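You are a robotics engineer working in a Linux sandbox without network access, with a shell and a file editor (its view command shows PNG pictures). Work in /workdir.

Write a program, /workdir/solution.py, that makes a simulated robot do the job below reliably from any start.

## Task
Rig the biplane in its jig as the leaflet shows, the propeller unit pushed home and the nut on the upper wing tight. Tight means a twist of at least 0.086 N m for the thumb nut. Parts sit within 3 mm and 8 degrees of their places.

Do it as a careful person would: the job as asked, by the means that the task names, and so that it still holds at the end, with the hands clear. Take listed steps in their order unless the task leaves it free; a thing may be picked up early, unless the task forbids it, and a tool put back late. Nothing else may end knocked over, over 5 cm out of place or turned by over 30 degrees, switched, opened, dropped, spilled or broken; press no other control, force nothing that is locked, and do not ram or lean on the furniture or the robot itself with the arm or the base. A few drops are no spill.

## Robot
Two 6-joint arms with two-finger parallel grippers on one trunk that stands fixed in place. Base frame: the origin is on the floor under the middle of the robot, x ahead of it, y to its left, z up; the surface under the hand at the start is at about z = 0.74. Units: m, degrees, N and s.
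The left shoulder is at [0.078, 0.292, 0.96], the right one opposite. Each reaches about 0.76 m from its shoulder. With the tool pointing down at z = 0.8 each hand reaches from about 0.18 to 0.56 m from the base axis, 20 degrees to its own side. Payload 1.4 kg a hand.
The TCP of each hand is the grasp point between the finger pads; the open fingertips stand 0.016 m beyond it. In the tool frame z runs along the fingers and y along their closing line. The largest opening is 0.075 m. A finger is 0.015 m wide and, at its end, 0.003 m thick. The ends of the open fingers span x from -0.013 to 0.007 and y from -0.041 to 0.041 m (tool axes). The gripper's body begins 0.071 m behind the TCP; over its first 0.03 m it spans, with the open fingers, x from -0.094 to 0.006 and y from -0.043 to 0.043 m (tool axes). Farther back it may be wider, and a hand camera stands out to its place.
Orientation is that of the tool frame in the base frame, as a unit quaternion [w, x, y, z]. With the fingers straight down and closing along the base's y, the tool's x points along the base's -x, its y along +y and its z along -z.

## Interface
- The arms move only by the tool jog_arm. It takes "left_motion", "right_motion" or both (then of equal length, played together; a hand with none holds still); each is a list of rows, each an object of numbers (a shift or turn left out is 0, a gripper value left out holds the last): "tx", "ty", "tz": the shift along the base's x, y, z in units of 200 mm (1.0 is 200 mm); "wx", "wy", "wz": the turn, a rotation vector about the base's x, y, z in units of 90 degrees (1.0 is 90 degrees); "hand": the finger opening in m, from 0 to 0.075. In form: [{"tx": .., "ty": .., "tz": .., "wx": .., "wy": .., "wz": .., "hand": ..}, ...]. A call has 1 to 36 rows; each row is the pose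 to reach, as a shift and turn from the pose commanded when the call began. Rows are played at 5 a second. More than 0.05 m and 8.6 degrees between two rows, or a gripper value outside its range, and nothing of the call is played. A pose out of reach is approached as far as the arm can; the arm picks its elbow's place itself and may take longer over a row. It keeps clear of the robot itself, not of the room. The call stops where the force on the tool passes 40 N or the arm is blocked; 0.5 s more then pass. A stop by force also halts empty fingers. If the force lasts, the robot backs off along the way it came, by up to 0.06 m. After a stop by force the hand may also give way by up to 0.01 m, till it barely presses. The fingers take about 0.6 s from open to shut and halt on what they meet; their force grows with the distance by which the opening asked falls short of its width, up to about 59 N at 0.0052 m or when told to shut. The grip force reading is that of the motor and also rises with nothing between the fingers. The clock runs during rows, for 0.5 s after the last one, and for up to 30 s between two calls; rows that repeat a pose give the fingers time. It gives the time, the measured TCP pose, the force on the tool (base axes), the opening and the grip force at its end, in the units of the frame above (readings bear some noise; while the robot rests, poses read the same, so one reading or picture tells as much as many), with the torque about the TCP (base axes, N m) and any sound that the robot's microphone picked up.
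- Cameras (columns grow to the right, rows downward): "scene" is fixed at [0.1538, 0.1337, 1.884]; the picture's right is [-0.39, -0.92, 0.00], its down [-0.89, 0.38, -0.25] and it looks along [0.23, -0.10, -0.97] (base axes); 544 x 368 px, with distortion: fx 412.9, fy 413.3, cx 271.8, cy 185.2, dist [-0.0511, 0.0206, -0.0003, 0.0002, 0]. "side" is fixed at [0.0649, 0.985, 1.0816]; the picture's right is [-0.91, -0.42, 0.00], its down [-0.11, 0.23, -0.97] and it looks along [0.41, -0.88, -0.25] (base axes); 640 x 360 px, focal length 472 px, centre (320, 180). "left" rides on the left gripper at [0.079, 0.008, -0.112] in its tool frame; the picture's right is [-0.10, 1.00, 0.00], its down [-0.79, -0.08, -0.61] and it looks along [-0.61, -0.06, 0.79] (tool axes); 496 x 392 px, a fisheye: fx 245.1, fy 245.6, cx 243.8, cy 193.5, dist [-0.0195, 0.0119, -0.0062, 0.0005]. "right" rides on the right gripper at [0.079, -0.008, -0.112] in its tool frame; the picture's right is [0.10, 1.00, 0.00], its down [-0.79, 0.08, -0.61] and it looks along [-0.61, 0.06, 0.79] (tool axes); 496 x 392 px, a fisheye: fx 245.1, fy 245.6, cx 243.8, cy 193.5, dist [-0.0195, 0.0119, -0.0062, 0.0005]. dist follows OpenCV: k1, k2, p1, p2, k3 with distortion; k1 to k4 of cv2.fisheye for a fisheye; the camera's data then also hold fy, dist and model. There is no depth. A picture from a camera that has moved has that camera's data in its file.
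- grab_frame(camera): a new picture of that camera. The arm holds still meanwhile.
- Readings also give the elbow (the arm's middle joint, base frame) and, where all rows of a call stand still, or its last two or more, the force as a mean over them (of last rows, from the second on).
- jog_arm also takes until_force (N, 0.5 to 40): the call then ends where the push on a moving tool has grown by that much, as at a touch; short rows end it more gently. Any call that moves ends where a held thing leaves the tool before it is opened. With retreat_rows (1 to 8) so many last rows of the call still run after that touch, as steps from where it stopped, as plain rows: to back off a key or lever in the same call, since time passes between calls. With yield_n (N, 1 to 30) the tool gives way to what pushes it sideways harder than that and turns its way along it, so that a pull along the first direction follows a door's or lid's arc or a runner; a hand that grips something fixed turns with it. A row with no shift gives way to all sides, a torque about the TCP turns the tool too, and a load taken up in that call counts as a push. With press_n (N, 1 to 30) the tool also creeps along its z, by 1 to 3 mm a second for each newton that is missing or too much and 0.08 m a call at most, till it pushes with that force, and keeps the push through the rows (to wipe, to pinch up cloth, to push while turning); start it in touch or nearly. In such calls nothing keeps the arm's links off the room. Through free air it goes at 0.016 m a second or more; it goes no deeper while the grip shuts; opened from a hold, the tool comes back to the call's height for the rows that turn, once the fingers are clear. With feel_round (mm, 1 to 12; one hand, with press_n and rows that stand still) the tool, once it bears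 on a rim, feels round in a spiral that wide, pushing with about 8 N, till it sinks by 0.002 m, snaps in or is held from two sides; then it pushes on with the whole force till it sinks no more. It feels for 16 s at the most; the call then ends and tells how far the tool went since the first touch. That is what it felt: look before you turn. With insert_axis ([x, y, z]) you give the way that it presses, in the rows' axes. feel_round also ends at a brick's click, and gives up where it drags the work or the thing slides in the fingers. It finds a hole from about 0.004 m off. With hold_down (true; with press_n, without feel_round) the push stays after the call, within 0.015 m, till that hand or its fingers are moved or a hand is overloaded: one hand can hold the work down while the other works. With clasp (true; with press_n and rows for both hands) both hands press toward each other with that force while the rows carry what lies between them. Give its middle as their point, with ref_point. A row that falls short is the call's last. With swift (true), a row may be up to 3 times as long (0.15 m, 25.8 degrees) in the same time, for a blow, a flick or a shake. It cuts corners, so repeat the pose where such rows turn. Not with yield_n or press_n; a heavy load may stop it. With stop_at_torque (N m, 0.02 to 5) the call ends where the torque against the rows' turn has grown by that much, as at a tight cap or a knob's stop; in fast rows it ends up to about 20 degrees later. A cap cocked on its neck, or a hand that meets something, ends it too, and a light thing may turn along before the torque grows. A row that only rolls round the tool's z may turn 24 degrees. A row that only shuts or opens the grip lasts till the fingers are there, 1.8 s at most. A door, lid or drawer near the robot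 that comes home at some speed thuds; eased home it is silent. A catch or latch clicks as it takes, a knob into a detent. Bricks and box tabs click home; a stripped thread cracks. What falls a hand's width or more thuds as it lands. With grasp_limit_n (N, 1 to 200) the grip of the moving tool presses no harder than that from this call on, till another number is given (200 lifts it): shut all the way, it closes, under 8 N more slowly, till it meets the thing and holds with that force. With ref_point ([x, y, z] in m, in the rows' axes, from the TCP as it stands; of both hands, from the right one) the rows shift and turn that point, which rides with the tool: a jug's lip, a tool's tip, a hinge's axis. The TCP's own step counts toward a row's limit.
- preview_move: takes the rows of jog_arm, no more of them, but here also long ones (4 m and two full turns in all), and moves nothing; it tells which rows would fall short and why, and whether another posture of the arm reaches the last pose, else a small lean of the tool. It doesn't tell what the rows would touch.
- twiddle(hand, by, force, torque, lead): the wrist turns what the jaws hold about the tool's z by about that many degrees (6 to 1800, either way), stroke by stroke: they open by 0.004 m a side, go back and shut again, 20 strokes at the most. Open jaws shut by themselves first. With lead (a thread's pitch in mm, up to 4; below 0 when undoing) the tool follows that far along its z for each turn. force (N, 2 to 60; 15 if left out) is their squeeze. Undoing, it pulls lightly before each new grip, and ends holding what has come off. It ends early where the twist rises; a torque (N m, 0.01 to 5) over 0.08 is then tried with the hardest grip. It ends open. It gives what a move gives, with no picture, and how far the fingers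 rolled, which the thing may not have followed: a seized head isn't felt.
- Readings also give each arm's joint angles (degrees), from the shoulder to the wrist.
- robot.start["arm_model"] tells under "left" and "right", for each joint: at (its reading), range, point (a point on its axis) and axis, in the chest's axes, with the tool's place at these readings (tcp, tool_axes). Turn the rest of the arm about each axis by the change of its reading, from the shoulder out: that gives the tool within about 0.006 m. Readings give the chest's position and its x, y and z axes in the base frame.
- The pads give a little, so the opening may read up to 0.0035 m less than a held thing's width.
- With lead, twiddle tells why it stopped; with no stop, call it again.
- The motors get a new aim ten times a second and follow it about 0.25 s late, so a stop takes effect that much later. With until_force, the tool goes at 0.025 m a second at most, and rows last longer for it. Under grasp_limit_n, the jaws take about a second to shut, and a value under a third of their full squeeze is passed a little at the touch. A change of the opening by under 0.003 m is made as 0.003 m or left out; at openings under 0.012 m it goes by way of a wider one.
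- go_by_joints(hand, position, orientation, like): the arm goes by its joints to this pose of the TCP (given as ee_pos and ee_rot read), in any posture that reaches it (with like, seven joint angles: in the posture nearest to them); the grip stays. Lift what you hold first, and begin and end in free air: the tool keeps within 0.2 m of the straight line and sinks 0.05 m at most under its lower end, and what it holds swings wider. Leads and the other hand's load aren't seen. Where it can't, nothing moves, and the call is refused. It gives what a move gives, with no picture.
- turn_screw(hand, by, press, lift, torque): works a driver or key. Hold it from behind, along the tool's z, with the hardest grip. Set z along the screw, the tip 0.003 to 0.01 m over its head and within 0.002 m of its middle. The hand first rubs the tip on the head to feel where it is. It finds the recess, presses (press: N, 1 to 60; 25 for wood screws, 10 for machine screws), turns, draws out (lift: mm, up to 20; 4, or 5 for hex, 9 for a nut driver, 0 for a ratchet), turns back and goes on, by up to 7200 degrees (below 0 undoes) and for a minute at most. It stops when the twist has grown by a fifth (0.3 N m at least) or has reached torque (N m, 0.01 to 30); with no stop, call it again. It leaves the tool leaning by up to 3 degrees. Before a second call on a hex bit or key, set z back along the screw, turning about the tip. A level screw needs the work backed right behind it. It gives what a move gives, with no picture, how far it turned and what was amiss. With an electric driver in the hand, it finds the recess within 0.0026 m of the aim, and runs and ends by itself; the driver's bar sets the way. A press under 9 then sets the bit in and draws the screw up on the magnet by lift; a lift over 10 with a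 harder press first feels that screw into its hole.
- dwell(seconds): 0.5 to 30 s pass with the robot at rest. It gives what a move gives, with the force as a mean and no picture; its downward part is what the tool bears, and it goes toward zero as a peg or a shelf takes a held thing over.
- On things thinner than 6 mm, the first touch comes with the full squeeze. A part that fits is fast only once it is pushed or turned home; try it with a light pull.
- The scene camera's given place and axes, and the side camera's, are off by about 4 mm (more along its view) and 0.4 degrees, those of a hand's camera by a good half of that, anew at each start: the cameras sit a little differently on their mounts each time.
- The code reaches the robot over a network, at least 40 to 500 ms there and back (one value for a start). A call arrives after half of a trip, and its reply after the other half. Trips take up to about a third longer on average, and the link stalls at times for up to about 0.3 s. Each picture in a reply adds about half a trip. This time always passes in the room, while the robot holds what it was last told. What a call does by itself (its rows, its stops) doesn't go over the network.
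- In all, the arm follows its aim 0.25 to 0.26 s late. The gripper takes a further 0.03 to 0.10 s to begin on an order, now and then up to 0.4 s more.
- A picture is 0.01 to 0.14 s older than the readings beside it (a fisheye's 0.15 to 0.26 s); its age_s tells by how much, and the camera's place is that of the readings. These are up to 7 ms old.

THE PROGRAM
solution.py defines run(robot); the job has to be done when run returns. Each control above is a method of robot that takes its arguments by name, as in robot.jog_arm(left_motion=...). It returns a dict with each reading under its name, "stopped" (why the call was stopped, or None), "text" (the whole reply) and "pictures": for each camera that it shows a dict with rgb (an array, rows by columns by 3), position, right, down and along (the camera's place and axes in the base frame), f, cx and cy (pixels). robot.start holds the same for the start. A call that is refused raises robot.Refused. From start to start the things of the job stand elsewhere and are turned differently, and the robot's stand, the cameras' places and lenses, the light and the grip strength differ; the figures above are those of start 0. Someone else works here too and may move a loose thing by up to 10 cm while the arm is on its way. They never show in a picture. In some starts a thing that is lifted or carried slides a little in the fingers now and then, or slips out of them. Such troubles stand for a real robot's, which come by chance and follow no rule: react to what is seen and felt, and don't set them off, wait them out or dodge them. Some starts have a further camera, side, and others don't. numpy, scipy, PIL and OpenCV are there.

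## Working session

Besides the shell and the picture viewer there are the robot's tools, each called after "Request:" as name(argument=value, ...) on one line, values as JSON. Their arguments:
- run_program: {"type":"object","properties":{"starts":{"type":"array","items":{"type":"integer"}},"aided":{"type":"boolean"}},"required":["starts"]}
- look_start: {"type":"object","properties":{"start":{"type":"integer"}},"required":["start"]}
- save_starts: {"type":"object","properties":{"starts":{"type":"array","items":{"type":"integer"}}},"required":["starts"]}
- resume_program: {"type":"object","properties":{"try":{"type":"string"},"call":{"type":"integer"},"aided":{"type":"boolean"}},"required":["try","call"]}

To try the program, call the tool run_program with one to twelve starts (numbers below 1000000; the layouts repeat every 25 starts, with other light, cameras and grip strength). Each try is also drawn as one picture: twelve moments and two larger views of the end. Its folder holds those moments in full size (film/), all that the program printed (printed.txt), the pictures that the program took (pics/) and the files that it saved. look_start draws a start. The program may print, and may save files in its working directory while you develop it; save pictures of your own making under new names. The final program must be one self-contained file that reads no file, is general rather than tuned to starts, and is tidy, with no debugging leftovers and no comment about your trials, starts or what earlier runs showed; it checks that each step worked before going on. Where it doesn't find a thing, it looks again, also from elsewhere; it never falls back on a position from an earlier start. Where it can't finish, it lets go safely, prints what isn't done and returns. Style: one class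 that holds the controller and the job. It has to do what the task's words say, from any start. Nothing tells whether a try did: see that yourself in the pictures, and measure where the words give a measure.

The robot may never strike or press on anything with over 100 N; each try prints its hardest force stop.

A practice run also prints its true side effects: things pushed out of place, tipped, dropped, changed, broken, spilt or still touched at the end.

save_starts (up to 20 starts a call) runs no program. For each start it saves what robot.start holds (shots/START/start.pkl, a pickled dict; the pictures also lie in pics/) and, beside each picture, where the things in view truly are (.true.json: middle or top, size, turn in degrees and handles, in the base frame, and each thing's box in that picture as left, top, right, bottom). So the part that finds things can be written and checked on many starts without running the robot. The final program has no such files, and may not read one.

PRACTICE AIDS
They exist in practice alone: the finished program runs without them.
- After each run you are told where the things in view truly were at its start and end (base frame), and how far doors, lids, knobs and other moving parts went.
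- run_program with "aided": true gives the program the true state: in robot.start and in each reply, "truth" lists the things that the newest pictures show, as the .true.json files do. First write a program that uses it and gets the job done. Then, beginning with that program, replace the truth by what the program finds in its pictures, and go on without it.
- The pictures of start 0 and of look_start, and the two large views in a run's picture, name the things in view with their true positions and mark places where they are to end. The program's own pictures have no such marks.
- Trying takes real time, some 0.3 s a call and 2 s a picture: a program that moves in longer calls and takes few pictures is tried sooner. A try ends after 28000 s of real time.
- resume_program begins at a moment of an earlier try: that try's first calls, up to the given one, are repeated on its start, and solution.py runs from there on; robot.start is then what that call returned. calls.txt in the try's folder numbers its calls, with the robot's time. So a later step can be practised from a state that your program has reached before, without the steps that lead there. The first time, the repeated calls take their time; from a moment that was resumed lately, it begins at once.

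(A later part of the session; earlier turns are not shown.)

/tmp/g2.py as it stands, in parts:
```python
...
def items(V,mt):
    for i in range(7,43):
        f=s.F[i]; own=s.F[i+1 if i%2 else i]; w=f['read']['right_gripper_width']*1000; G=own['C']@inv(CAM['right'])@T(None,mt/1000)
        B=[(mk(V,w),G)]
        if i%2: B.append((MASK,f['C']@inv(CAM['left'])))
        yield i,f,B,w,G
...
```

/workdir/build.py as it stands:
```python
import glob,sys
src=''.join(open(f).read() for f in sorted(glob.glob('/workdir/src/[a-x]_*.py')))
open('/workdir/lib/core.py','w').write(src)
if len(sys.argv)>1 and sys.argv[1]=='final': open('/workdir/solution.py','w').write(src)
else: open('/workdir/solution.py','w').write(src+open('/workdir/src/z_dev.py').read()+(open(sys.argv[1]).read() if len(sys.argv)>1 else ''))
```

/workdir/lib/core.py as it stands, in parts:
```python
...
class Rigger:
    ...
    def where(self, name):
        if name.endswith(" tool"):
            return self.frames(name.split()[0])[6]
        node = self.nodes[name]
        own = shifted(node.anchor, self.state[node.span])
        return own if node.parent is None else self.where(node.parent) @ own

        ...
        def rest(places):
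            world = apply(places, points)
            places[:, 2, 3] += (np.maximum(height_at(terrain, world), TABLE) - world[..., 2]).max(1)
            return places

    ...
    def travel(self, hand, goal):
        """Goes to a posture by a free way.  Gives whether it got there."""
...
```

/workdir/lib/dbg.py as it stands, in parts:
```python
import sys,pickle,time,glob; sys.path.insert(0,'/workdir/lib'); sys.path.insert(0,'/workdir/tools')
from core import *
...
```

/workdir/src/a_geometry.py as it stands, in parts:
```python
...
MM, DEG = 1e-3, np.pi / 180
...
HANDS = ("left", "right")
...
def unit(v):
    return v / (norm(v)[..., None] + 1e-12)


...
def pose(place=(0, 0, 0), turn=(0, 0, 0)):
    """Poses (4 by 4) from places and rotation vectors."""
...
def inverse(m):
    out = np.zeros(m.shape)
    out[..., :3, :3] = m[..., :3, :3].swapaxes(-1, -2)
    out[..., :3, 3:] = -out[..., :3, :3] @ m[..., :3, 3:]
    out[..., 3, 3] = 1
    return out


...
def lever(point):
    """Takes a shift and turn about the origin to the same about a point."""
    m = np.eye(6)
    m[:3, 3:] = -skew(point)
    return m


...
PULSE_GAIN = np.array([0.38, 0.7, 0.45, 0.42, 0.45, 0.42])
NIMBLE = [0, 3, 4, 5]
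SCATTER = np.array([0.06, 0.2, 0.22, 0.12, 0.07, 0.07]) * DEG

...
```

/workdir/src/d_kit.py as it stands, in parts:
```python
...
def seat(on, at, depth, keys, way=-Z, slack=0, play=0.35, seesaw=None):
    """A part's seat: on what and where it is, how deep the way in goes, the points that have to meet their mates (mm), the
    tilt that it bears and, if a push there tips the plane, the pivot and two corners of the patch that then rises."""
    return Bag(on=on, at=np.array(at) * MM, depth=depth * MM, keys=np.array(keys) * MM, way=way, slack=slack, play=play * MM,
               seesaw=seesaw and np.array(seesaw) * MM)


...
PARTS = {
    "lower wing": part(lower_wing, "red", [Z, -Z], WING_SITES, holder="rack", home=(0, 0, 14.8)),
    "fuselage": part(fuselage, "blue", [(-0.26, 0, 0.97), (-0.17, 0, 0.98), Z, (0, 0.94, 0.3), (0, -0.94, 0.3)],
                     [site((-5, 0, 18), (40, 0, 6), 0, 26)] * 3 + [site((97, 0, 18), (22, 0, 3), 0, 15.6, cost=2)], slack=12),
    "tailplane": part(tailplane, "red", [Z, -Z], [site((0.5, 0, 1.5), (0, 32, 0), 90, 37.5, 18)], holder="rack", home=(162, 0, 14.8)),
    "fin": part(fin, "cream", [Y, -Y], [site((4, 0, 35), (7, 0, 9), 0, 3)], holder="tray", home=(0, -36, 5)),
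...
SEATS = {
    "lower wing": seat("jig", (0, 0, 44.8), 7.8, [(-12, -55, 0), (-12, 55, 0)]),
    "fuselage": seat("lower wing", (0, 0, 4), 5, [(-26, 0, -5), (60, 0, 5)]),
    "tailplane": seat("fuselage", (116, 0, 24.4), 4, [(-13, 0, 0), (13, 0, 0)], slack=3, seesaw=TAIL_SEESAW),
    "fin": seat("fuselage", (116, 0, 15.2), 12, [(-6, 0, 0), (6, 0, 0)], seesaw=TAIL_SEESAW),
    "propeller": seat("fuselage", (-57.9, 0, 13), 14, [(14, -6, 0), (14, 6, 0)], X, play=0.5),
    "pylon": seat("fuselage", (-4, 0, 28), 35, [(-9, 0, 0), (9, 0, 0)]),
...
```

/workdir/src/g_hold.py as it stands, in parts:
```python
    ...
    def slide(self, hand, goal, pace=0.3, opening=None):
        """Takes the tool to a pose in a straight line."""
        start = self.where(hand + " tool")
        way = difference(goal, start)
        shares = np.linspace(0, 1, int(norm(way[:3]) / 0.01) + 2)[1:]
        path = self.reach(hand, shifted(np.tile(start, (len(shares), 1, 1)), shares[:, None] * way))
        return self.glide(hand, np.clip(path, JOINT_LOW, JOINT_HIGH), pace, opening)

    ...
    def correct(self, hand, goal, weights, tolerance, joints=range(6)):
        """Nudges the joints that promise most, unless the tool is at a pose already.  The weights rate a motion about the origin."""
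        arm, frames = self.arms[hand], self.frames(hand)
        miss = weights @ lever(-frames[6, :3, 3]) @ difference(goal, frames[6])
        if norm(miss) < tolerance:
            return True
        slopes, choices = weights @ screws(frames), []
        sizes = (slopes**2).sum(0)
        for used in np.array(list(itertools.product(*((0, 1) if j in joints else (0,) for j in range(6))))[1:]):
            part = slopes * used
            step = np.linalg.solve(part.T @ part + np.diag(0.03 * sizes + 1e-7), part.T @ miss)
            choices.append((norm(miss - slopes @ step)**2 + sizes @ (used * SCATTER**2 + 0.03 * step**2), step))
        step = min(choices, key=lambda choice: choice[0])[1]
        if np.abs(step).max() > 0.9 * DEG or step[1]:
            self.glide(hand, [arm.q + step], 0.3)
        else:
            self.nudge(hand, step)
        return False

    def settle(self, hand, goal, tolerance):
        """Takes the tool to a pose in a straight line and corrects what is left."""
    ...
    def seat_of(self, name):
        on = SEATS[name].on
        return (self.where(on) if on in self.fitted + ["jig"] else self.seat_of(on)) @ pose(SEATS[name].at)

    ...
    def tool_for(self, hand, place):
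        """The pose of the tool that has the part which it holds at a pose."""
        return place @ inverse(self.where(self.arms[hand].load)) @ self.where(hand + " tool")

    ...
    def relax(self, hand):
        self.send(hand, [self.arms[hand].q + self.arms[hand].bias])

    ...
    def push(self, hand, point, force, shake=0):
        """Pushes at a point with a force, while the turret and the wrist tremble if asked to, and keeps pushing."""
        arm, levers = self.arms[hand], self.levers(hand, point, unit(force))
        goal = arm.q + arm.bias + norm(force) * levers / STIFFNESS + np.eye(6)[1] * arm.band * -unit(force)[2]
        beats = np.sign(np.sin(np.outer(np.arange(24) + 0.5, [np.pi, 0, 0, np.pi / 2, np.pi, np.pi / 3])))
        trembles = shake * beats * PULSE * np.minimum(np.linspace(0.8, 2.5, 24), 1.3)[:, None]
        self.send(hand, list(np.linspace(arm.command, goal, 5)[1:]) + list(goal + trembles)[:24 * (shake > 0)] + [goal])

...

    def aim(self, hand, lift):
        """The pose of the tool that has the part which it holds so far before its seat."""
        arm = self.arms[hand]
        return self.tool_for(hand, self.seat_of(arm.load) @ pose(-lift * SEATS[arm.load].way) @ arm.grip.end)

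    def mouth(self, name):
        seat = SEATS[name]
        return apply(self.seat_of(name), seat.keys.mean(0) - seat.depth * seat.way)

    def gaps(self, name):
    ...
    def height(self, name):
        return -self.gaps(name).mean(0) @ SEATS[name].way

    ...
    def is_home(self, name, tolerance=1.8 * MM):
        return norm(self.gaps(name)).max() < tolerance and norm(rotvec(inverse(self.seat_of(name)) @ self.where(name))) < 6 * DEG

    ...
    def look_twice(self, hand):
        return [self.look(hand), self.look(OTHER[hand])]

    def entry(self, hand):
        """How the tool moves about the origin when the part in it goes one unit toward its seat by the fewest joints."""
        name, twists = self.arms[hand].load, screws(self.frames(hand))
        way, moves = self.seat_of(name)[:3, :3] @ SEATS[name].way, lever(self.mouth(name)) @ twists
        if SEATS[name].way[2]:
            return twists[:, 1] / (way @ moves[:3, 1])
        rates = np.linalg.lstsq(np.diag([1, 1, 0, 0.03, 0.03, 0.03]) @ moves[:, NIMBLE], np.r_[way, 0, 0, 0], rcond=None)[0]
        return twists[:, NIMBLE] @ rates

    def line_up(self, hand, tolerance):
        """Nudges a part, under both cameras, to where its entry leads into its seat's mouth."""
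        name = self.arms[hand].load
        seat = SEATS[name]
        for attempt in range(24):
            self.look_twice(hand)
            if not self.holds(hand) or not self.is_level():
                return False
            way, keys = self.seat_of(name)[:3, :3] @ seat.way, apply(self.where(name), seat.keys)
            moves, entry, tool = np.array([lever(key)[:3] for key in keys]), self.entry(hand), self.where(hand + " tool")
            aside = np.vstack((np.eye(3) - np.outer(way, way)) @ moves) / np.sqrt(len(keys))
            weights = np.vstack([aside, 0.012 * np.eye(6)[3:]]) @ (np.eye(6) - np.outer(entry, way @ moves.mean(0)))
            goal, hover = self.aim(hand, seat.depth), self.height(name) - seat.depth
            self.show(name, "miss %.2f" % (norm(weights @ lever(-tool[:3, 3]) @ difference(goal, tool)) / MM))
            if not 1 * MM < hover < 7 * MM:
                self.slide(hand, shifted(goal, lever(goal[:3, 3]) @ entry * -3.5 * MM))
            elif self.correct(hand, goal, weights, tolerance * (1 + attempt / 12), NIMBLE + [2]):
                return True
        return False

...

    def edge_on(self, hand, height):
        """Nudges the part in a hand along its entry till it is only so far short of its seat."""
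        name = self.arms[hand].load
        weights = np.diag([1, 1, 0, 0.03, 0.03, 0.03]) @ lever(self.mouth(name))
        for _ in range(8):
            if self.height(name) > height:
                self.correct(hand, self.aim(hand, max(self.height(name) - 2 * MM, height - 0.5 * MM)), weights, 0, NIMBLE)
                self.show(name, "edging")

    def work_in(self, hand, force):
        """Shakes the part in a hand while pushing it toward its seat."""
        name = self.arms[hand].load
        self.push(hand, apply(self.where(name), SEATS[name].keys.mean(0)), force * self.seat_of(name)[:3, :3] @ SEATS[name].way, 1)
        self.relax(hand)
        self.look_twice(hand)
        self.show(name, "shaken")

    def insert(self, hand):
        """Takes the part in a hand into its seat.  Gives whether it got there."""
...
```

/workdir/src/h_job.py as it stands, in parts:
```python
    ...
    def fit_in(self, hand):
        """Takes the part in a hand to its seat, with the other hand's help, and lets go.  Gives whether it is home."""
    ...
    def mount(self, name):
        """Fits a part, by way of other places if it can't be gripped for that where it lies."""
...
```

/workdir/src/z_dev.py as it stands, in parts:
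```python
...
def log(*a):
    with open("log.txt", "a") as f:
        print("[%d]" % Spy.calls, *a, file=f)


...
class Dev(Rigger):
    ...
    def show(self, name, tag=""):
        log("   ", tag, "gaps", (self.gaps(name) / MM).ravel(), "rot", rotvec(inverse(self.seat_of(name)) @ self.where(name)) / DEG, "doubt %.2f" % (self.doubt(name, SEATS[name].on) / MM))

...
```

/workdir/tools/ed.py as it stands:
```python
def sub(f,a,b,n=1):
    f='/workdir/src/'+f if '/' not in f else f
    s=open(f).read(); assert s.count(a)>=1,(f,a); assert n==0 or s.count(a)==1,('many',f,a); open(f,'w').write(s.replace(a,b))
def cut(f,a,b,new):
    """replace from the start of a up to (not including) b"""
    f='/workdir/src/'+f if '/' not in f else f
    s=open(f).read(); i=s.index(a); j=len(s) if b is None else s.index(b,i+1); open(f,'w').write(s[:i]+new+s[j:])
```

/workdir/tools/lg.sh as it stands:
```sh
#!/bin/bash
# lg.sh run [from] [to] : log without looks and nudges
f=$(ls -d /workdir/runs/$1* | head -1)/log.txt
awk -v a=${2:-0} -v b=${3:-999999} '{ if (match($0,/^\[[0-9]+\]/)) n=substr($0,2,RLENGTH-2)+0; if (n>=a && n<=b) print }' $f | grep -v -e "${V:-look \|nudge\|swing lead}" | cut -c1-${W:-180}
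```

```bash
cd /workdir; tools/lg.sh 027 | cut -c1-130 | head -70
```

```text
[258] plan propeller right  1.8 lean 24 24 at [-10.74   0.     2.8 ] 3.8s
[262] settle right True [ 0.59 -0.02  1.42 -0.23 -0.41  0.27] in 2
[265] settle right True [ 0.44 -0.15  0.4  -0.03 -0.4  -0.  ] in 2
[266] refit left strut 0.34 -> 0.54 [ 0.33  0.31 -0.05  1.18 -0.41  2.92]
[269] take propeller True width 21.2 force 25.5 off plan [-0.02 -0.37 -5.    0.04  0.35  1.05]
[269] MARK taken propeller clock 538.6
[272] MARK ready propeller clock 550.1
[274]     miss 3.37 gaps [-25.47   1.43   1.15 -25.61   1.43   1.15] rot [-0.02  0.28  0.66] doubt 0.41
[277]     miss 1.84 gaps [-16.81   1.67   0.69 -16.82   1.67   0.69] rot [-0.02  0.37  0.04] doubt 0.37
[280]     miss 1.11 gaps [-22.01  -0.85  -0.98 -22.03  -0.85  -1.08] rot [-0.48  1.59  0.08] doubt 0.35
[283]     miss 1.20 gaps [-17.57   0.82   0.55 -17.56   0.82   0.51] rot [-0.18  0.43 -0.07] doubt 0.34
[286]     miss 0.76 gaps [-20.91  -0.39  -0.59 -20.89  -0.39  -0.65] rot [-0.3   1.29 -0.08] doubt 0.33
[289]     miss 0.47 gaps [-21.23   0.11  -0.69 -21.24   0.11  -0.72] rot [-0.15  1.45  0.03] doubt 0.33
[292]     miss 0.92 gaps [-18.15  -0.1    0.34 -18.1   -0.1    0.27] rot [-0.34  0.53 -0.2 ] doubt 0.32
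[295]     miss 0.56 gaps [-20.67   0.2   -0.47 -20.6    0.2   -0.49] rot [-0.1   1.2  -0.34] doubt 0.32
[296]     edging gaps [-19.04  -1.03  -0.15 -18.99  -1.03  -0.24] rot [-0.43  0.9  -0.26] doubt 0.80
[297]     edging gaps [-16.47   1.17   0.66 -16.45   1.17   0.67] rot [ 0.01  0.29 -0.12] doubt 1.05
[298]     edging gaps [-14.87  -0.56   1.31 -14.81  -0.56   1.2 ] rot [-0.54 -0.22 -0.27] doubt 1.22
[299]     edging gaps [-13.92  -0.44   1.6  -13.88  -0.44   1.48] rot [-0.58 -0.53 -0.22] doubt 1.33
[300]     edging gaps [-13.28   0.23   1.88 -13.27   0.23   1.75] rot [-0.58 -0.74 -0.02] doubt 1.42
[301]     edging gaps [-12.25  -0.62   1.97 -12.21  -0.62   1.88] rot [-0.44 -0.75 -0.21] doubt 1.48
[302]     edging gaps [-12.34  -0.52   1.97 -12.33  -0.52   1.86] rot [-0.51 -0.74 -0.01] doubt 1.53
[303]     edging gaps [-12.57  -0.11   1.98 -12.6   -0.11   1.86] rot [-0.54 -0.75  0.12] doubt 1.58
[306]     swung gaps [-13.22  -0.35   2.03 -13.26  -0.35   1.91] rot [-0.58 -0.84  0.23] doubt 0.32
[310]     shaken gaps [-13.4   -0.32   2.16 -13.56  -0.33   1.98] rot [-0.86 -1.02  0.77] doubt 0.32
[313]     miss 1.32 gaps [-19.77  -1.01  -1.46 -19.65  -1.01  -1.46] rot [ 0.01  0.12 -0.59] doubt 0.32
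[316]     miss 1.34 gaps [-16.69   1.47  -0.32 -16.72   1.47  -0.25] rot [ 0.35 -0.48  0.14] doubt 0.32
[319]     miss 0.38 gaps [-15.64   0.15   0.17 -15.72   0.15   0.15] rot [-0.11 -0.72  0.36] doubt 0.32
[320]     edging gaps [-14.     1.03   0.78 -14.03   1.03   0.78] rot [ 0.   -1.23  0.17] doubt 0.80
[321]     edging gaps [-13.36   0.08   0.9  -13.4    0.08   0.9 ] rot [ 0.   -1.19  0.18] doubt 1.03
[322]     edging gaps [-13.54   0.48   1.   -13.58   0.48   1.  ] rot [-0.02 -1.25  0.2 ] doubt 1.19
[323]     edging gaps [-13.35   0.1    0.81 -13.39   0.1    0.83] rot [ 0.09 -1.13  0.16] doubt 1.30
[324]     edging gaps [-14.     1.01   0.9  -14.05   1.01   0.93] rot [ 0.15 -1.16  0.24] doubt 1.39
[325]     edging gaps [-13.63   0.53   0.77 -13.67   0.53   0.8 ] rot [ 0.17 -1.1   0.18] doubt 1.46
[326]     edging gaps [-13.57   0.03   0.35 -13.59   0.03   0.42] rot [ 0.37 -0.85  0.1 ] doubt 1.52
[327]     edging gaps [-11.65  -0.1    1.3  -11.66  -0.1    1.33] rot [ 0.15 -1.47  0.05] doubt 1.57
[329] refit fuselage 0.21 -> 0.39 [-1.66 -0.45  1.78 -0.38  0.97  0.1 ]
[330]     swung gaps [-11.48  -0.24  -0.72 -11.5   -0.24  -0.68] rot [ 0.22 -2.36  0.07] doubt 0.40
[330] MARK entered propeller clock 601.2
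[332] refit fuselage 0.21 -> 0.48 [ 0.32  0.35  1.73 -0.36  1.36 -0.98]
[333]     slid gaps [-0.38  0.16 -0.68 -0.56  0.16 -0.63] rot [ 0.27 -1.52  0.87] doubt 0.40
[333]      gaps [ 0.86  1.15  4.13  1.16 -0.38  0.85] rot [-0.24  2.18 -1.04] doubt 0.44
[333] MARK slid clock 605.2
[334] force 4 [-3.0, -0.5, 1.5] lag [-0.63  0.17 -0.59 -3.26 -1.86 -0.09]
[336] refit fuselage 0.27 -> 0.46 [ 3.31  0.13  0.84  0.08  0.6  -0.27]
[337]     pushed gaps [-0.53  0.15 -0.82 -0.65  0.15 -0.83] rot [-0.03 -2.83  0.58] doubt 0.40
[337]      gaps [4.29 1.7  5.21 4.65 0.23 1.22] rot [ 0.18  2.65 -0.96] doubt 0.45
[337] Traceback (most recent call last):
  File "solution.py", line 2057, in run
    r.work() if not hasattr(r, "trial") else r.trial(resumed)
                                             ~~~~~~~^^^^^^^^^
  File "solution.py", line 2089, in trial
    self.mount(name)
    ~~~~~~~~~~^^^^^^
  File "solution.py", line 1881, in mount
    if self.fit_in(hand):
       ~~~~~~~~~~~^^^^^^
  File "solution.py", line 1852, in fit_in
    if not self.insert(hand):
           ~~~~~~~~~~~^^^^^^
  File "solution.py", line 1725, in insert
    self.checkpoint("entered " + name)
    ~~~~~~~~~~~~~~~^^^^^^^^^^^^^^^^^^^
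  File "solution.py", line 2081, in checkpoint
    raise RuntimeError("stop")
RuntimeError: stop

[337] MARK end clock 608.8
```

```bash
cd /workdir; python3 - <<'E'
import sys; sys.path.insert(0,'/workdir/tools')
from ed import *
f='g_hold.py'
sub(f,'''        rates = np.linalg.lstsq(np.diag([1, 1, 0, 0.03, 0.03, 0.03]) @ moves[:, NIMBLE], np.r_[way, 0, 0, 0], rcond=None)[0]
        return twists[:, NIMBLE] @ rates
''','''        return twists[:, [0, 3]] @ np.linalg.solve(moves[:2, [0, 3]], way[:2])
''')
sub(f,'NIMBLE + [2])','(0, 2, 3, 4, 5))')
sub('a_geometry.py','''NIMBLE = [0, 3, 4, 5]
''','')
cut(f,'    def edge_on(','    def work_in(','''    def edge_on(self, hand, height):
        """Nudges the part in a hand along its entry till it is only so far short of its seat."""
        name = self.arms[hand].load
        weights = np.diag([1, 1, 0, 0, 0, 0]) @ lever(self.mouth(name))
        for _ in range(int((self.height(name) - height) / (1.5 * MM)) + 2):
            if self.height(name) > height:
                self.correct(hand, self.aim(hand, max(self.height(name) - 2 * MM, height - 0.5 * MM)), weights, 0, (0, 3))
                self.show(name, "edging")

''')
cut(f,'    def aim(','    def mouth(','''    def aim(self, hand, lift):
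        """The pose of the tool that has the part which it holds so far before its seat, as that was while at rest."""
        arm = self.arms[hand]
        return self.tool_for(hand, self.where("jig") @ arm.grip.seat @ pose(-lift * SEATS[arm.load].way) @ arm.grip.end)

    def note_seat(self, hand):
        self.arms[hand].grip.seat = inverse(self.where("jig")) @ self.seat_of(self.arms[hand].load)

''')
sub(f,'''                return False
            way, keys =''','''                return False
            self.note_seat(hand)
            way, keys =''')
sub('h_job.py','''        seat = SEATS[name]
        if not self.travel(''','''        seat = SEATS[name]
        self.note_seat(hand)
        if not self.travel(''')
sub('d_kit.py','X, play=0.5)','X, play=0.4)')
E
cat > /tmp/x1.py <<'E'


class Trial(Dev):
    def checkpoint(self, label):
        super().checkpoint(label)
        if label == "entered propeller":
            self.press()

    def press(self):
        hand, name = [(h, a.load) for h, a in self.arms.items() if a.load][0]
        self.slide(hand, pose(-0.7 * MM * Z) @ self.aim(hand, 0))
        for force in (4, 8, 12, 16, 20, 25):
            for _ in range(6):
                self.look_twice(hand)
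                self.show(name, "now"); self.show("fuselage")
                if self.is_home("fuselage", 1.2 * MM):
                    break
                self.correct(hand, pose(-0.3 * MM * Z) @ self.aim(hand, self.height(name)), np.diag([0.5, 1, 1, 0.03, 0.03, 0.03]) @ lever(self.mouth(name)), 0)
            else:
                break
            super().checkpoint("level")
            self.push(hand, self.mouth(name), force * self.seat_of(name)[:3, :3] @ unit(np.array([1, 0, -0.25])))
            log("force", force, self.robot.last[hand + "_wrist_force"], "lag", (self.arms[hand].command - self.arms[hand].q) / DEG)
            self.relax(hand)
        self.look_twice(hand)
        self.show(name, "now"); self.show("fuselage")
        raise RuntimeError("stop")

    def trial(self, resumed):
        for hand in HANDS:
            if self.arms[hand].load:
                self.fit_in(hand)
        for name in PARTS:
            if name not in self.fitted:
                self.mount(name)
E
echo "027_start9 269" > resume.txt; python3 build.py /tmp/x1.py; python3 -c "import solution"
```

```text
(no output)
```

Request:
resume_program(try="027_start9", call=269)

```text
start 9: the program ran to its end; ended at 663 s after 131 calls; force stops 0; side effects: biplane nose is still touched; biplane body is still touched; picture: runs/028_start9/film.png
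truly, at the start (base frame, m): lower wing middle [0.395, 0.27, 0.76], turned -90.0 degrees; upper wing middle [0.477, 0.27, 0.757], turned -90.0 degrees; tailplane middle [0.557, 0.27, 0.756], turned -90.0 degrees; fuselage middle [0.547, 0.071, 0.775], turned -98.0 degrees; wing strut middle [0.537, -0.364, 0.775], turned -90.0 degrees; wing strut middle [0.537, -0.4, 0.775], turned -90.0 degrees; wing pylon middle [0.615, -0.305, 0.751], turned -146.0 degrees; tail fin middle [0.542, -0.436, 0.77], turned -90.0 degrees; propeller unit middle [0.411, -0.4, 0.771], turned -90.0 degrees; thumb nut middle [0.56, -0.174, 0.746], turned 9.0 degrees; mailing box lid flap middle [0.3, -0.581, 0.741], turned to 0.0 degrees (shut 90.0, open 0.0); mailing box left lid wing middle [0.191, -0.671, 0.741], turned to 0.0 degrees (shut 90.0, open 0.0); mailing box lid middle [0.3, -0.673, 0.741], turned to 0.0 degrees (shut 90.0, open 0.0); mailing box right lid wing middle [0.409, -0.671, 0.741], turned to 0.0 degrees (shut 90.0, open 0.0); mailing box left back ear middle [0.181, -0.771, 0.741], turned to 0.0 degrees (shut 90.0, open 0.0); mailing box back wall middle [0.3, -0.77, 0.741], turned to -0.0 degrees (shut 90.0, open 0.0)
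truly, at the end (base frame, m): lower wing middle [0.465, -0.035, 0.791], turned -90.0 degrees; upper wing middle [0.477, 0.27, 0.757], turned -90.0 degrees; tailplane middle [0.582, -0.034, 0.814], turned -90.0 degrees; fuselage middle [0.504, -0.035, 0.803], turned -90.0 degrees; wing strut middle [0.537, -0.364, 0.775], turned -90.0 degrees; wing strut middle [0.537, -0.4, 0.775], turned -90.0 degrees; wing pylon middle [0.615, -0.305, 0.751], turned -146.0 degrees; tail fin middle [0.587, -0.034, 0.828], turned -89.0 degrees; propeller unit middle [0.397, -0.035, 0.802], turned -90.0 degrees; thumb nut middle [0.56, -0.174, 0.746], turned 9.0 degrees; biplane leaflet middle [0.722, -0.015, 0.885], turned -90.0 degrees
truly, parts that move: mailing box lid flap turns from 90 (shut) to 0 (open) degrees: 0 at the start, 0 to 0 on the way, 0 at the end; mailing box left lid wing turns from 90 (shut) to 0 (open) degrees: 0 at the start, 0 to 0 on the way, 0 at the end; mailing box lid turns from 90 (shut) to 0 (open) degrees: 0 at the start, 0 to 0 on the way, 0 at the end; mailing box right lid wing turns from 90 (shut) to 0 (open) degrees: 0 at the start, 0 to 0 on the way, 0 at the end; mailing box left back ear turns from 90 (shut) to 0 (open) degrees: 0 at the start, 0 to 0 on the way, 0 at the end; mailing box back wall turns from 90 (shut) to 0 (open) degrees: -0 at the start, -0 to -0 on the way, -0 at the end; mailing box right back ear turns from 90 (shut) to 0 (open) degrees: 0 at the start, 0 to 0 on the way, 0 at the end
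~~~~~^^
  File "solution.py", line 2091, in press
    raise RuntimeError("stop")
RuntimeError: stop
```

```bash
cd /workdir; tools/lg.sh 028 | cut -c1-130 | grep -v "^ \|Traceback"| head -70
```

```text
[271] refit propeller 0.08 -> 0.61 [ 2.22 -0.03  4.77  0.13 -1.6  -0.62]
[272] MARK ready propeller clock 552.6
[274]     miss 9.69 gaps [-24.18   1.61   7.55 -24.14   1.61   7.56] rot [ 0.04 -1.19 -0.18] doubt 0.57
[277]     miss 3.18 gaps [-16.12   2.74   1.58 -16.2    2.74   1.55] rot [-0.14  0.23  0.38] doubt 0.47
[280]     miss 1.65 gaps [-18.11   1.29   0.46 -18.17   1.28   0.53] rot [0.37 1.43 0.27] doubt 0.43
[283]     miss 1.15 gaps [-22.62  -0.88  -0.79 -22.77  -0.88  -0.82] rot [-0.2   2.58  0.74] doubt 0.41
[286]     miss 3.71 gaps [-19.52  -3.23  -2.51 -19.48  -3.23  -2.67] rot [-0.77  0.97 -0.21] doubt 0.40
[289]     miss 0.76 gaps [-17.41  -0.24  -1.09 -17.42  -0.24  -1.25] rot [-0.75 -0.12  0.08] doubt 0.39
[292]     miss 0.80 gaps [-15.03   0.87  -0.19 -15.02   0.87  -0.3 ] rot [-0.54 -0.72 -0.02] doubt 0.39
[295]     miss 0.43 gaps [-14.52   0.46   0.04 -14.5    0.46  -0.11] rot [-0.74 -0.87 -0.09] doubt 0.38
[298]     miss 2.04 gaps [-17.62   1.93   0.41 -17.73   1.93   0.33] rot [-0.42  0.36  0.5 ] doubt 0.38
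[301]     miss 0.85 gaps [-20.86   0.74  -0.58 -20.99   0.74  -0.71] rot [-0.65  1.15  0.63] doubt 0.38
[304]     miss 0.40 gaps [-21.67   0.11  -0.82 -21.79   0.11  -0.99] rot [-0.81  1.31  0.57] doubt 0.38
[307]     miss 2.61 gaps [-17.58   2.52   0.48 -17.68   2.52   0.45] rot [-0.16  0.42  0.49] doubt 0.37
[310]     miss 2.76 gaps [-17.18  -2.63  -0.49 -17.17  -2.63  -0.55] rot [-0.26  1.13 -0.06] doubt 0.38
[313]     miss 0.26 gaps [-16.51   0.1   -0.39 -16.54   0.1   -0.28] rot [0.53 1.17 0.17] doubt 0.38
[314]     edging gaps [-14.3    0.26   0.08 -14.31   0.26   0.24] rot [0.75 0.84 0.02] doubt 0.81
[315]     edging gaps [-12.71   0.68   0.44 -12.68   0.68   0.66] rot [ 1.05  0.62 -0.11] doubt 1.04
[316]     edging gaps [-11.98   0.3    0.49 -11.92   0.3    0.72] rot [ 1.1   0.52 -0.28] doubt 1.19
[317]     edging gaps [-11.67  -0.02   0.51 -11.59  -0.02   0.75] rot [ 1.15  0.53 -0.37] doubt 1.28
[318]     edging gaps [-11.87   0.45   0.48 -11.82   0.45   0.72] rot [ 1.15  0.5  -0.23] doubt 1.37
[320] refit fuselage 0.28 -> 0.40 [-0.03 -0.35  0.67 -0.46  0.35  0.3 ]
[321]     swung gaps [-13.14   0.63  -0.2  -13.09   0.62   0.09] rot [ 1.38  0.24 -0.24] doubt 0.62
[325] refit fuselage 0.30 -> 0.57 [ 0.18  0.85  1.84  0.61  1.82 -0.99]
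[325]     shaken gaps [-4.62 -0.58 -0.86 -4.77 -0.59 -0.59] rot [ 1.29 -3.42  0.71] doubt 1.08
[325] MARK entered propeller clock 600.1
[328]     now gaps [-1.12 -0.12 -2.03 -1.37 -0.12 -2.01] rot [ 0.09 -1.8   1.2 ] doubt 0.49
[328]      gaps [ 0.84  1.1   3.07  1.06 -0.65  0.69] rot [-0.09  1.58 -1.17] doubt 0.61
[331]     now gaps [-2.08 -2.39 -2.41 -2.25 -2.39 -2.42] rot [-0.03 -1.19  0.83] doubt 0.46
[331]      gaps [ 0.91  0.9   2.59  1.14 -0.82  0.15] rot [ 0.05  1.62 -1.14] doubt 0.52
[333] refit fuselage 0.31 -> 0.40 [-0.03 -0.33 -1.16 -0.61 -1.16  0.33]
[334]     now gaps [-2.6  -0.02 -0.96 -2.71 -0.03 -0.78] rot [0.85 0.23 0.5 ] doubt 0.57
[334]      gaps [ 0.4   0.3   0.99  0.51 -0.37  0.05] rot [-0.39  0.63 -0.48] doubt 0.76
[334] MARK level clock 607.5
[335] force 4 [-1.5, -0.2, 0.3] lag [-0.53  0.15 -0.51 -3.39 -1.92 -0.05]
[338]     now gaps [-0.32  0.09 -0.39 -0.38  0.09 -0.19] rot [ 0.97 -0.38  0.29] doubt 0.46
[338]      gaps [0.5  0.49 1.21 0.6  0.05 0.3 ] rot [-0.41  0.6  -0.34] doubt 0.57
[341]     now gaps [-2.64 -0.62 -0.94 -2.69 -0.62 -0.8 ] rot [0.66 0.17 0.23] doubt 0.42
[341]      gaps [0.51 0.36 1.12 0.6  0.06 0.28] rot [-0.32  0.56 -0.23] doubt 0.48
[344]     now gaps [-3.61 -0.69 -1.   -3.64 -0.69 -0.88] rot [0.57 0.44 0.17] doubt 0.40
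[344]      gaps [0.52 0.22 1.02 0.61 0.02 0.22] rot [-0.3   0.53 -0.17] doubt 0.44
[344] MARK level clock 615.4
[345] force 8 [-7.2, -1.3, 1.0] lag [-1.2   0.09 -1.08 -6.96 -3.93 -0.13]
[347] refit fuselage 0.32 -> 0.43 [ 0.25  0.03  0.63 -0.24  0.51 -0.11]
[348]     now gaps [-0.55 -0.32 -0.74 -0.58 -0.32 -0.59] rot [ 0.73 -0.81  0.15] doubt 0.56
[348]      gaps [0.77 0.36 1.72 0.92 0.05 0.39] rot [-0.41  0.89 -0.25] doubt 0.76
[351]     now gaps [-2.22 -0.19 -0.94 -2.27 -0.19 -0.82] rot [ 0.61 -0.2   0.25] doubt 0.45
[351]      gaps [0.66 0.41 1.49 0.79 0.23 0.36] rot [-0.3   0.75 -0.15] doubt 0.56
[354]     now gaps [-3.94 -0.24 -1.07 -4.   -0.24 -0.96] rot [0.54 0.36 0.27] doubt 0.43
[354]      gaps [0.67 0.31 1.26 0.78 0.19 0.29] rot [-0.27  0.65 -0.11] doubt 0.48
[357]     now gaps [-5.08 -0.46 -1.17 -5.14 -0.46 -1.07] rot [0.47 0.69 0.29] doubt 0.42
[357]      gaps [0.66 0.19 1.06 0.75 0.09 0.2 ] rot [-0.29  0.58 -0.1 ] doubt 0.44
[360]     now gaps [-5.69  0.09 -1.06 -5.71  0.09 -0.93] rot [0.61 0.92 0.1 ] doubt 0.41
[360]      gaps [0.63 0.13 0.9  0.71 0.08 0.14] rot [-0.28  0.5  -0.07] doubt 0.41
[360] MARK level clock 627.5
[361] force 12 [-10.7, -2.4, 2.3] lag [ -1.9    0.    -1.59 -10.49  -5.73  -0.26]
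[363] refit fuselage 0.26 -> 0.40 [ 0.05 -0.    0.92 -1.59  0.8  -0.49]
[364]     now gaps [-0.41 -0.61 -0.91 -0.47 -0.61 -0.49] rot [ 2.02 -1.05  0.26] doubt 0.55
[364]      gaps [ 0.66  0.31  1.95  0.83 -0.1   0.31] rot [-1.7   1.1  -0.45] doubt 0.74
[367]     now gaps [-2.92 -0.58 -1.29 -3.01 -0.58 -0.94] rot [ 1.69 -0.4   0.43] doubt 0.46
[367]      gaps [ 0.61  0.21  1.74  0.77 -0.29  0.15] rot [-1.42  1.06 -0.48] doubt 0.56
[370]     now gaps [-4.58 -0.28 -1.54 -4.7  -0.28 -1.22] rot [1.55 0.13 0.56] doubt 0.44
[370]      gaps [ 0.62  0.12  1.5   0.77 -0.34  0.04] rot [-1.26  0.97 -0.45] doubt 0.48
[372] refit fuselage 0.30 -> 0.40 [ 0.45 -0.02 -0.77  0.2  -0.64 -0.02]
[373]     now gaps [-5.84  0.02 -0.83 -5.9   0.02 -0.64] rot [0.86 1.2  0.29] doubt 0.66
[373]      gaps [0.38 0.11 0.69 0.43 0.05 0.24] rot [-0.55  0.3  -0.1 ] doubt 0.91
[373] MARK level clock 637.8
[374] force 16 [-13.6, -0.7, 4.4] lag [ -2.59  -0.08  -2.14 -14.33  -7.92  -0.44]
[376] refit fuselage 0.28 -> 0.41 [ 0.01 -0.18  1.11 -0.88  1.1  -0.27]
[377]     now gaps [-0.57 -0.53 -0.87 -0.58 -0.54 -0.54] rot [ 1.58 -1.16  0.02] doubt 0.55
```

```bash
cd /workdir && wc -l src/*.py && cat /tmp/x1.py && tools/lg.sh 028 374 | tail -40
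```

```text
   184 src/a_geometry.py
   262 src/b_models.py
   246 src/c_vision.py
    64 src/d_kit.py
   373 src/e_sense.py
   187 src/f_move.py
   420 src/g_hold.py
   173 src/h_job.py
   155 src/z_dev.py
  2064 total


class Trial(Dev):
    def checkpoint(self, label):
        super().checkpoint(label)
        if label == "entered propeller":
            self.press()

    def press(self):
        hand, name = [(h, a.load) for h, a in self.arms.items() if a.load][0]
        self.slide(hand, pose(-0.7 * MM * Z) @ self.aim(hand, 0))
        for force in (4, 8, 12, 16, 20, 25):
            for _ in range(6):
                self.look_twice(hand)
                self.show(name, "now"); self.show("fuselage")
                if self.is_home("fuselage", 1.2 * MM):
                    break
                self.correct(hand, pose(-0.3 * MM * Z) @ self.aim(hand, self.height(name)), np.diag([0.5, 1, 1, 0.03, 0.03, 0.03]) @ lever(self.mouth(name)), 0)
            else:
                break
            super().checkpoint("level")
            self.push(hand, self.mouth(name), force * self.seat_of(name)[:3, :3] @ unit(np.array([1, 0, -0.25])))
            log("force", force, self.robot.last[hand + "_wrist_force"], "lag", (self.arms[hand].command - self.arms[hand].q) / DEG)
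            self.relax(hand)
        self.look_twice(hand)
        self.show(name, "now"); self.show("fuselage")
        raise RuntimeError("stop")

    def trial(self, resumed):
        for hand in HANDS:
            if self.arms[hand].load:
                self.fit_in(hand)
        for name in PARTS:
            if name not in self.fitted:
                self.mount(name)
[385] refit fuselage 0.26 -> 0.43 [ 0.2   0.06 -0.49  0.97 -0.87  0.28]
[386]     now gaps [-6.67  0.06 -0.63 -6.69  0.06 -0.56] rot [0.32 1.35 0.07] doubt 0.59
[386]      gaps [ 0.57 -0.05  0.54  0.61  0.12  0.19] rot [-0.11  0.23  0.1 ] doubt 0.76
[386] MARK level clock 648.3
[387] force 20 [-16.2, 0.8, 4.6] lag [ -3.3   -0.21  -2.64 -18.09 -10.1   -0.55]
[389] refit fuselage 0.26 -> 0.39 [ 0.35 -0.56  1.08 -2.6   1.18 -1.22]
[390]     now gaps [-0.61 -0.44 -0.77 -0.63 -0.45 -0.29] rot [ 2.29 -0.99  0.08] doubt 0.58
[390]      gaps [ 0.81  0.02  2.05  0.96 -0.04  0.6 ] rot [-2.03  0.97 -0.26] doubt 0.82
[393] refit fuselage 0.33 -> 0.53 [-0.48 -0.7  -1.11  2.23 -2.13  1.27]
[393]     now gaps [-4.11  0.05 -0.78 -3.99  0.05 -0.74] rot [ 0.24  2.21 -0.61] doubt 1.09
[393]      gaps [ 0.67 -1.27 -0.43  0.4  -0.47  1.64] rot [-0.1  -1.38  0.52] doubt 1.08
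[395] refit fuselage 0.30 -> 0.42 [ 0.9   0.02 -0.64 -0.69  0.91 -1.09]
[396]     now gaps [-4.59  0.21 -0.8  -4.86  0.21 -0.77] rot [0.13 0.14 1.27] doubt 0.62
[396]      gaps [-0.08  0.72 -0.01 -0.09 -0.31  0.05] rot [-0.57 -0.04 -0.76] doubt 0.86
[396] MARK level clock 657.0
[397] force 25 [-21.3, 0.7, 4.2] lag [ -4.26  -0.31  -3.25 -22.66 -13.39  -0.79]
[399] refit fuselage 0.29 -> 0.45 [ 0.33 -0.25  0.59  0.21  0.53  0.34]
[400]     now gaps [-0.41 -0.29 -0.34 -0.4  -0.29 -0.39] rot [-0.27 -1.31 -0.01] doubt 0.56
[400]      gaps [0.6  0.24 0.49 0.64 0.19 0.08] rot [-0.18  0.27 -0.05] doubt 0.77
[400] Traceback (most recent call last):
  File "solution.py", line 2060, in run
    r.work() if not hasattr(r, "trial") else r.trial(resumed)
                                             ~~~~~~~^^^^^^^^^
  File "solution.py", line 2096, in trial
    self.fit_in(hand)
    ~~~~~~~~~~~^^^^^^
  File "solution.py", line 1855, in fit_in
    if not self.insert(hand):
           ~~~~~~~~~~~^^^^^^
  File "solution.py", line 1727, in insert
    self.checkpoint("entered " + name)
    ~~~~~~~~~~~~~~~^^^^^^^^^^^^^^^^^^^
  File "solution.py", line 2071, in checkpoint
    self.press()
    ~~~~~~~~~~^^
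  File "solution.py", line 2091, in press
    raise RuntimeError("stop")
RuntimeError: stop

[400] MARK end clock 662.2
```

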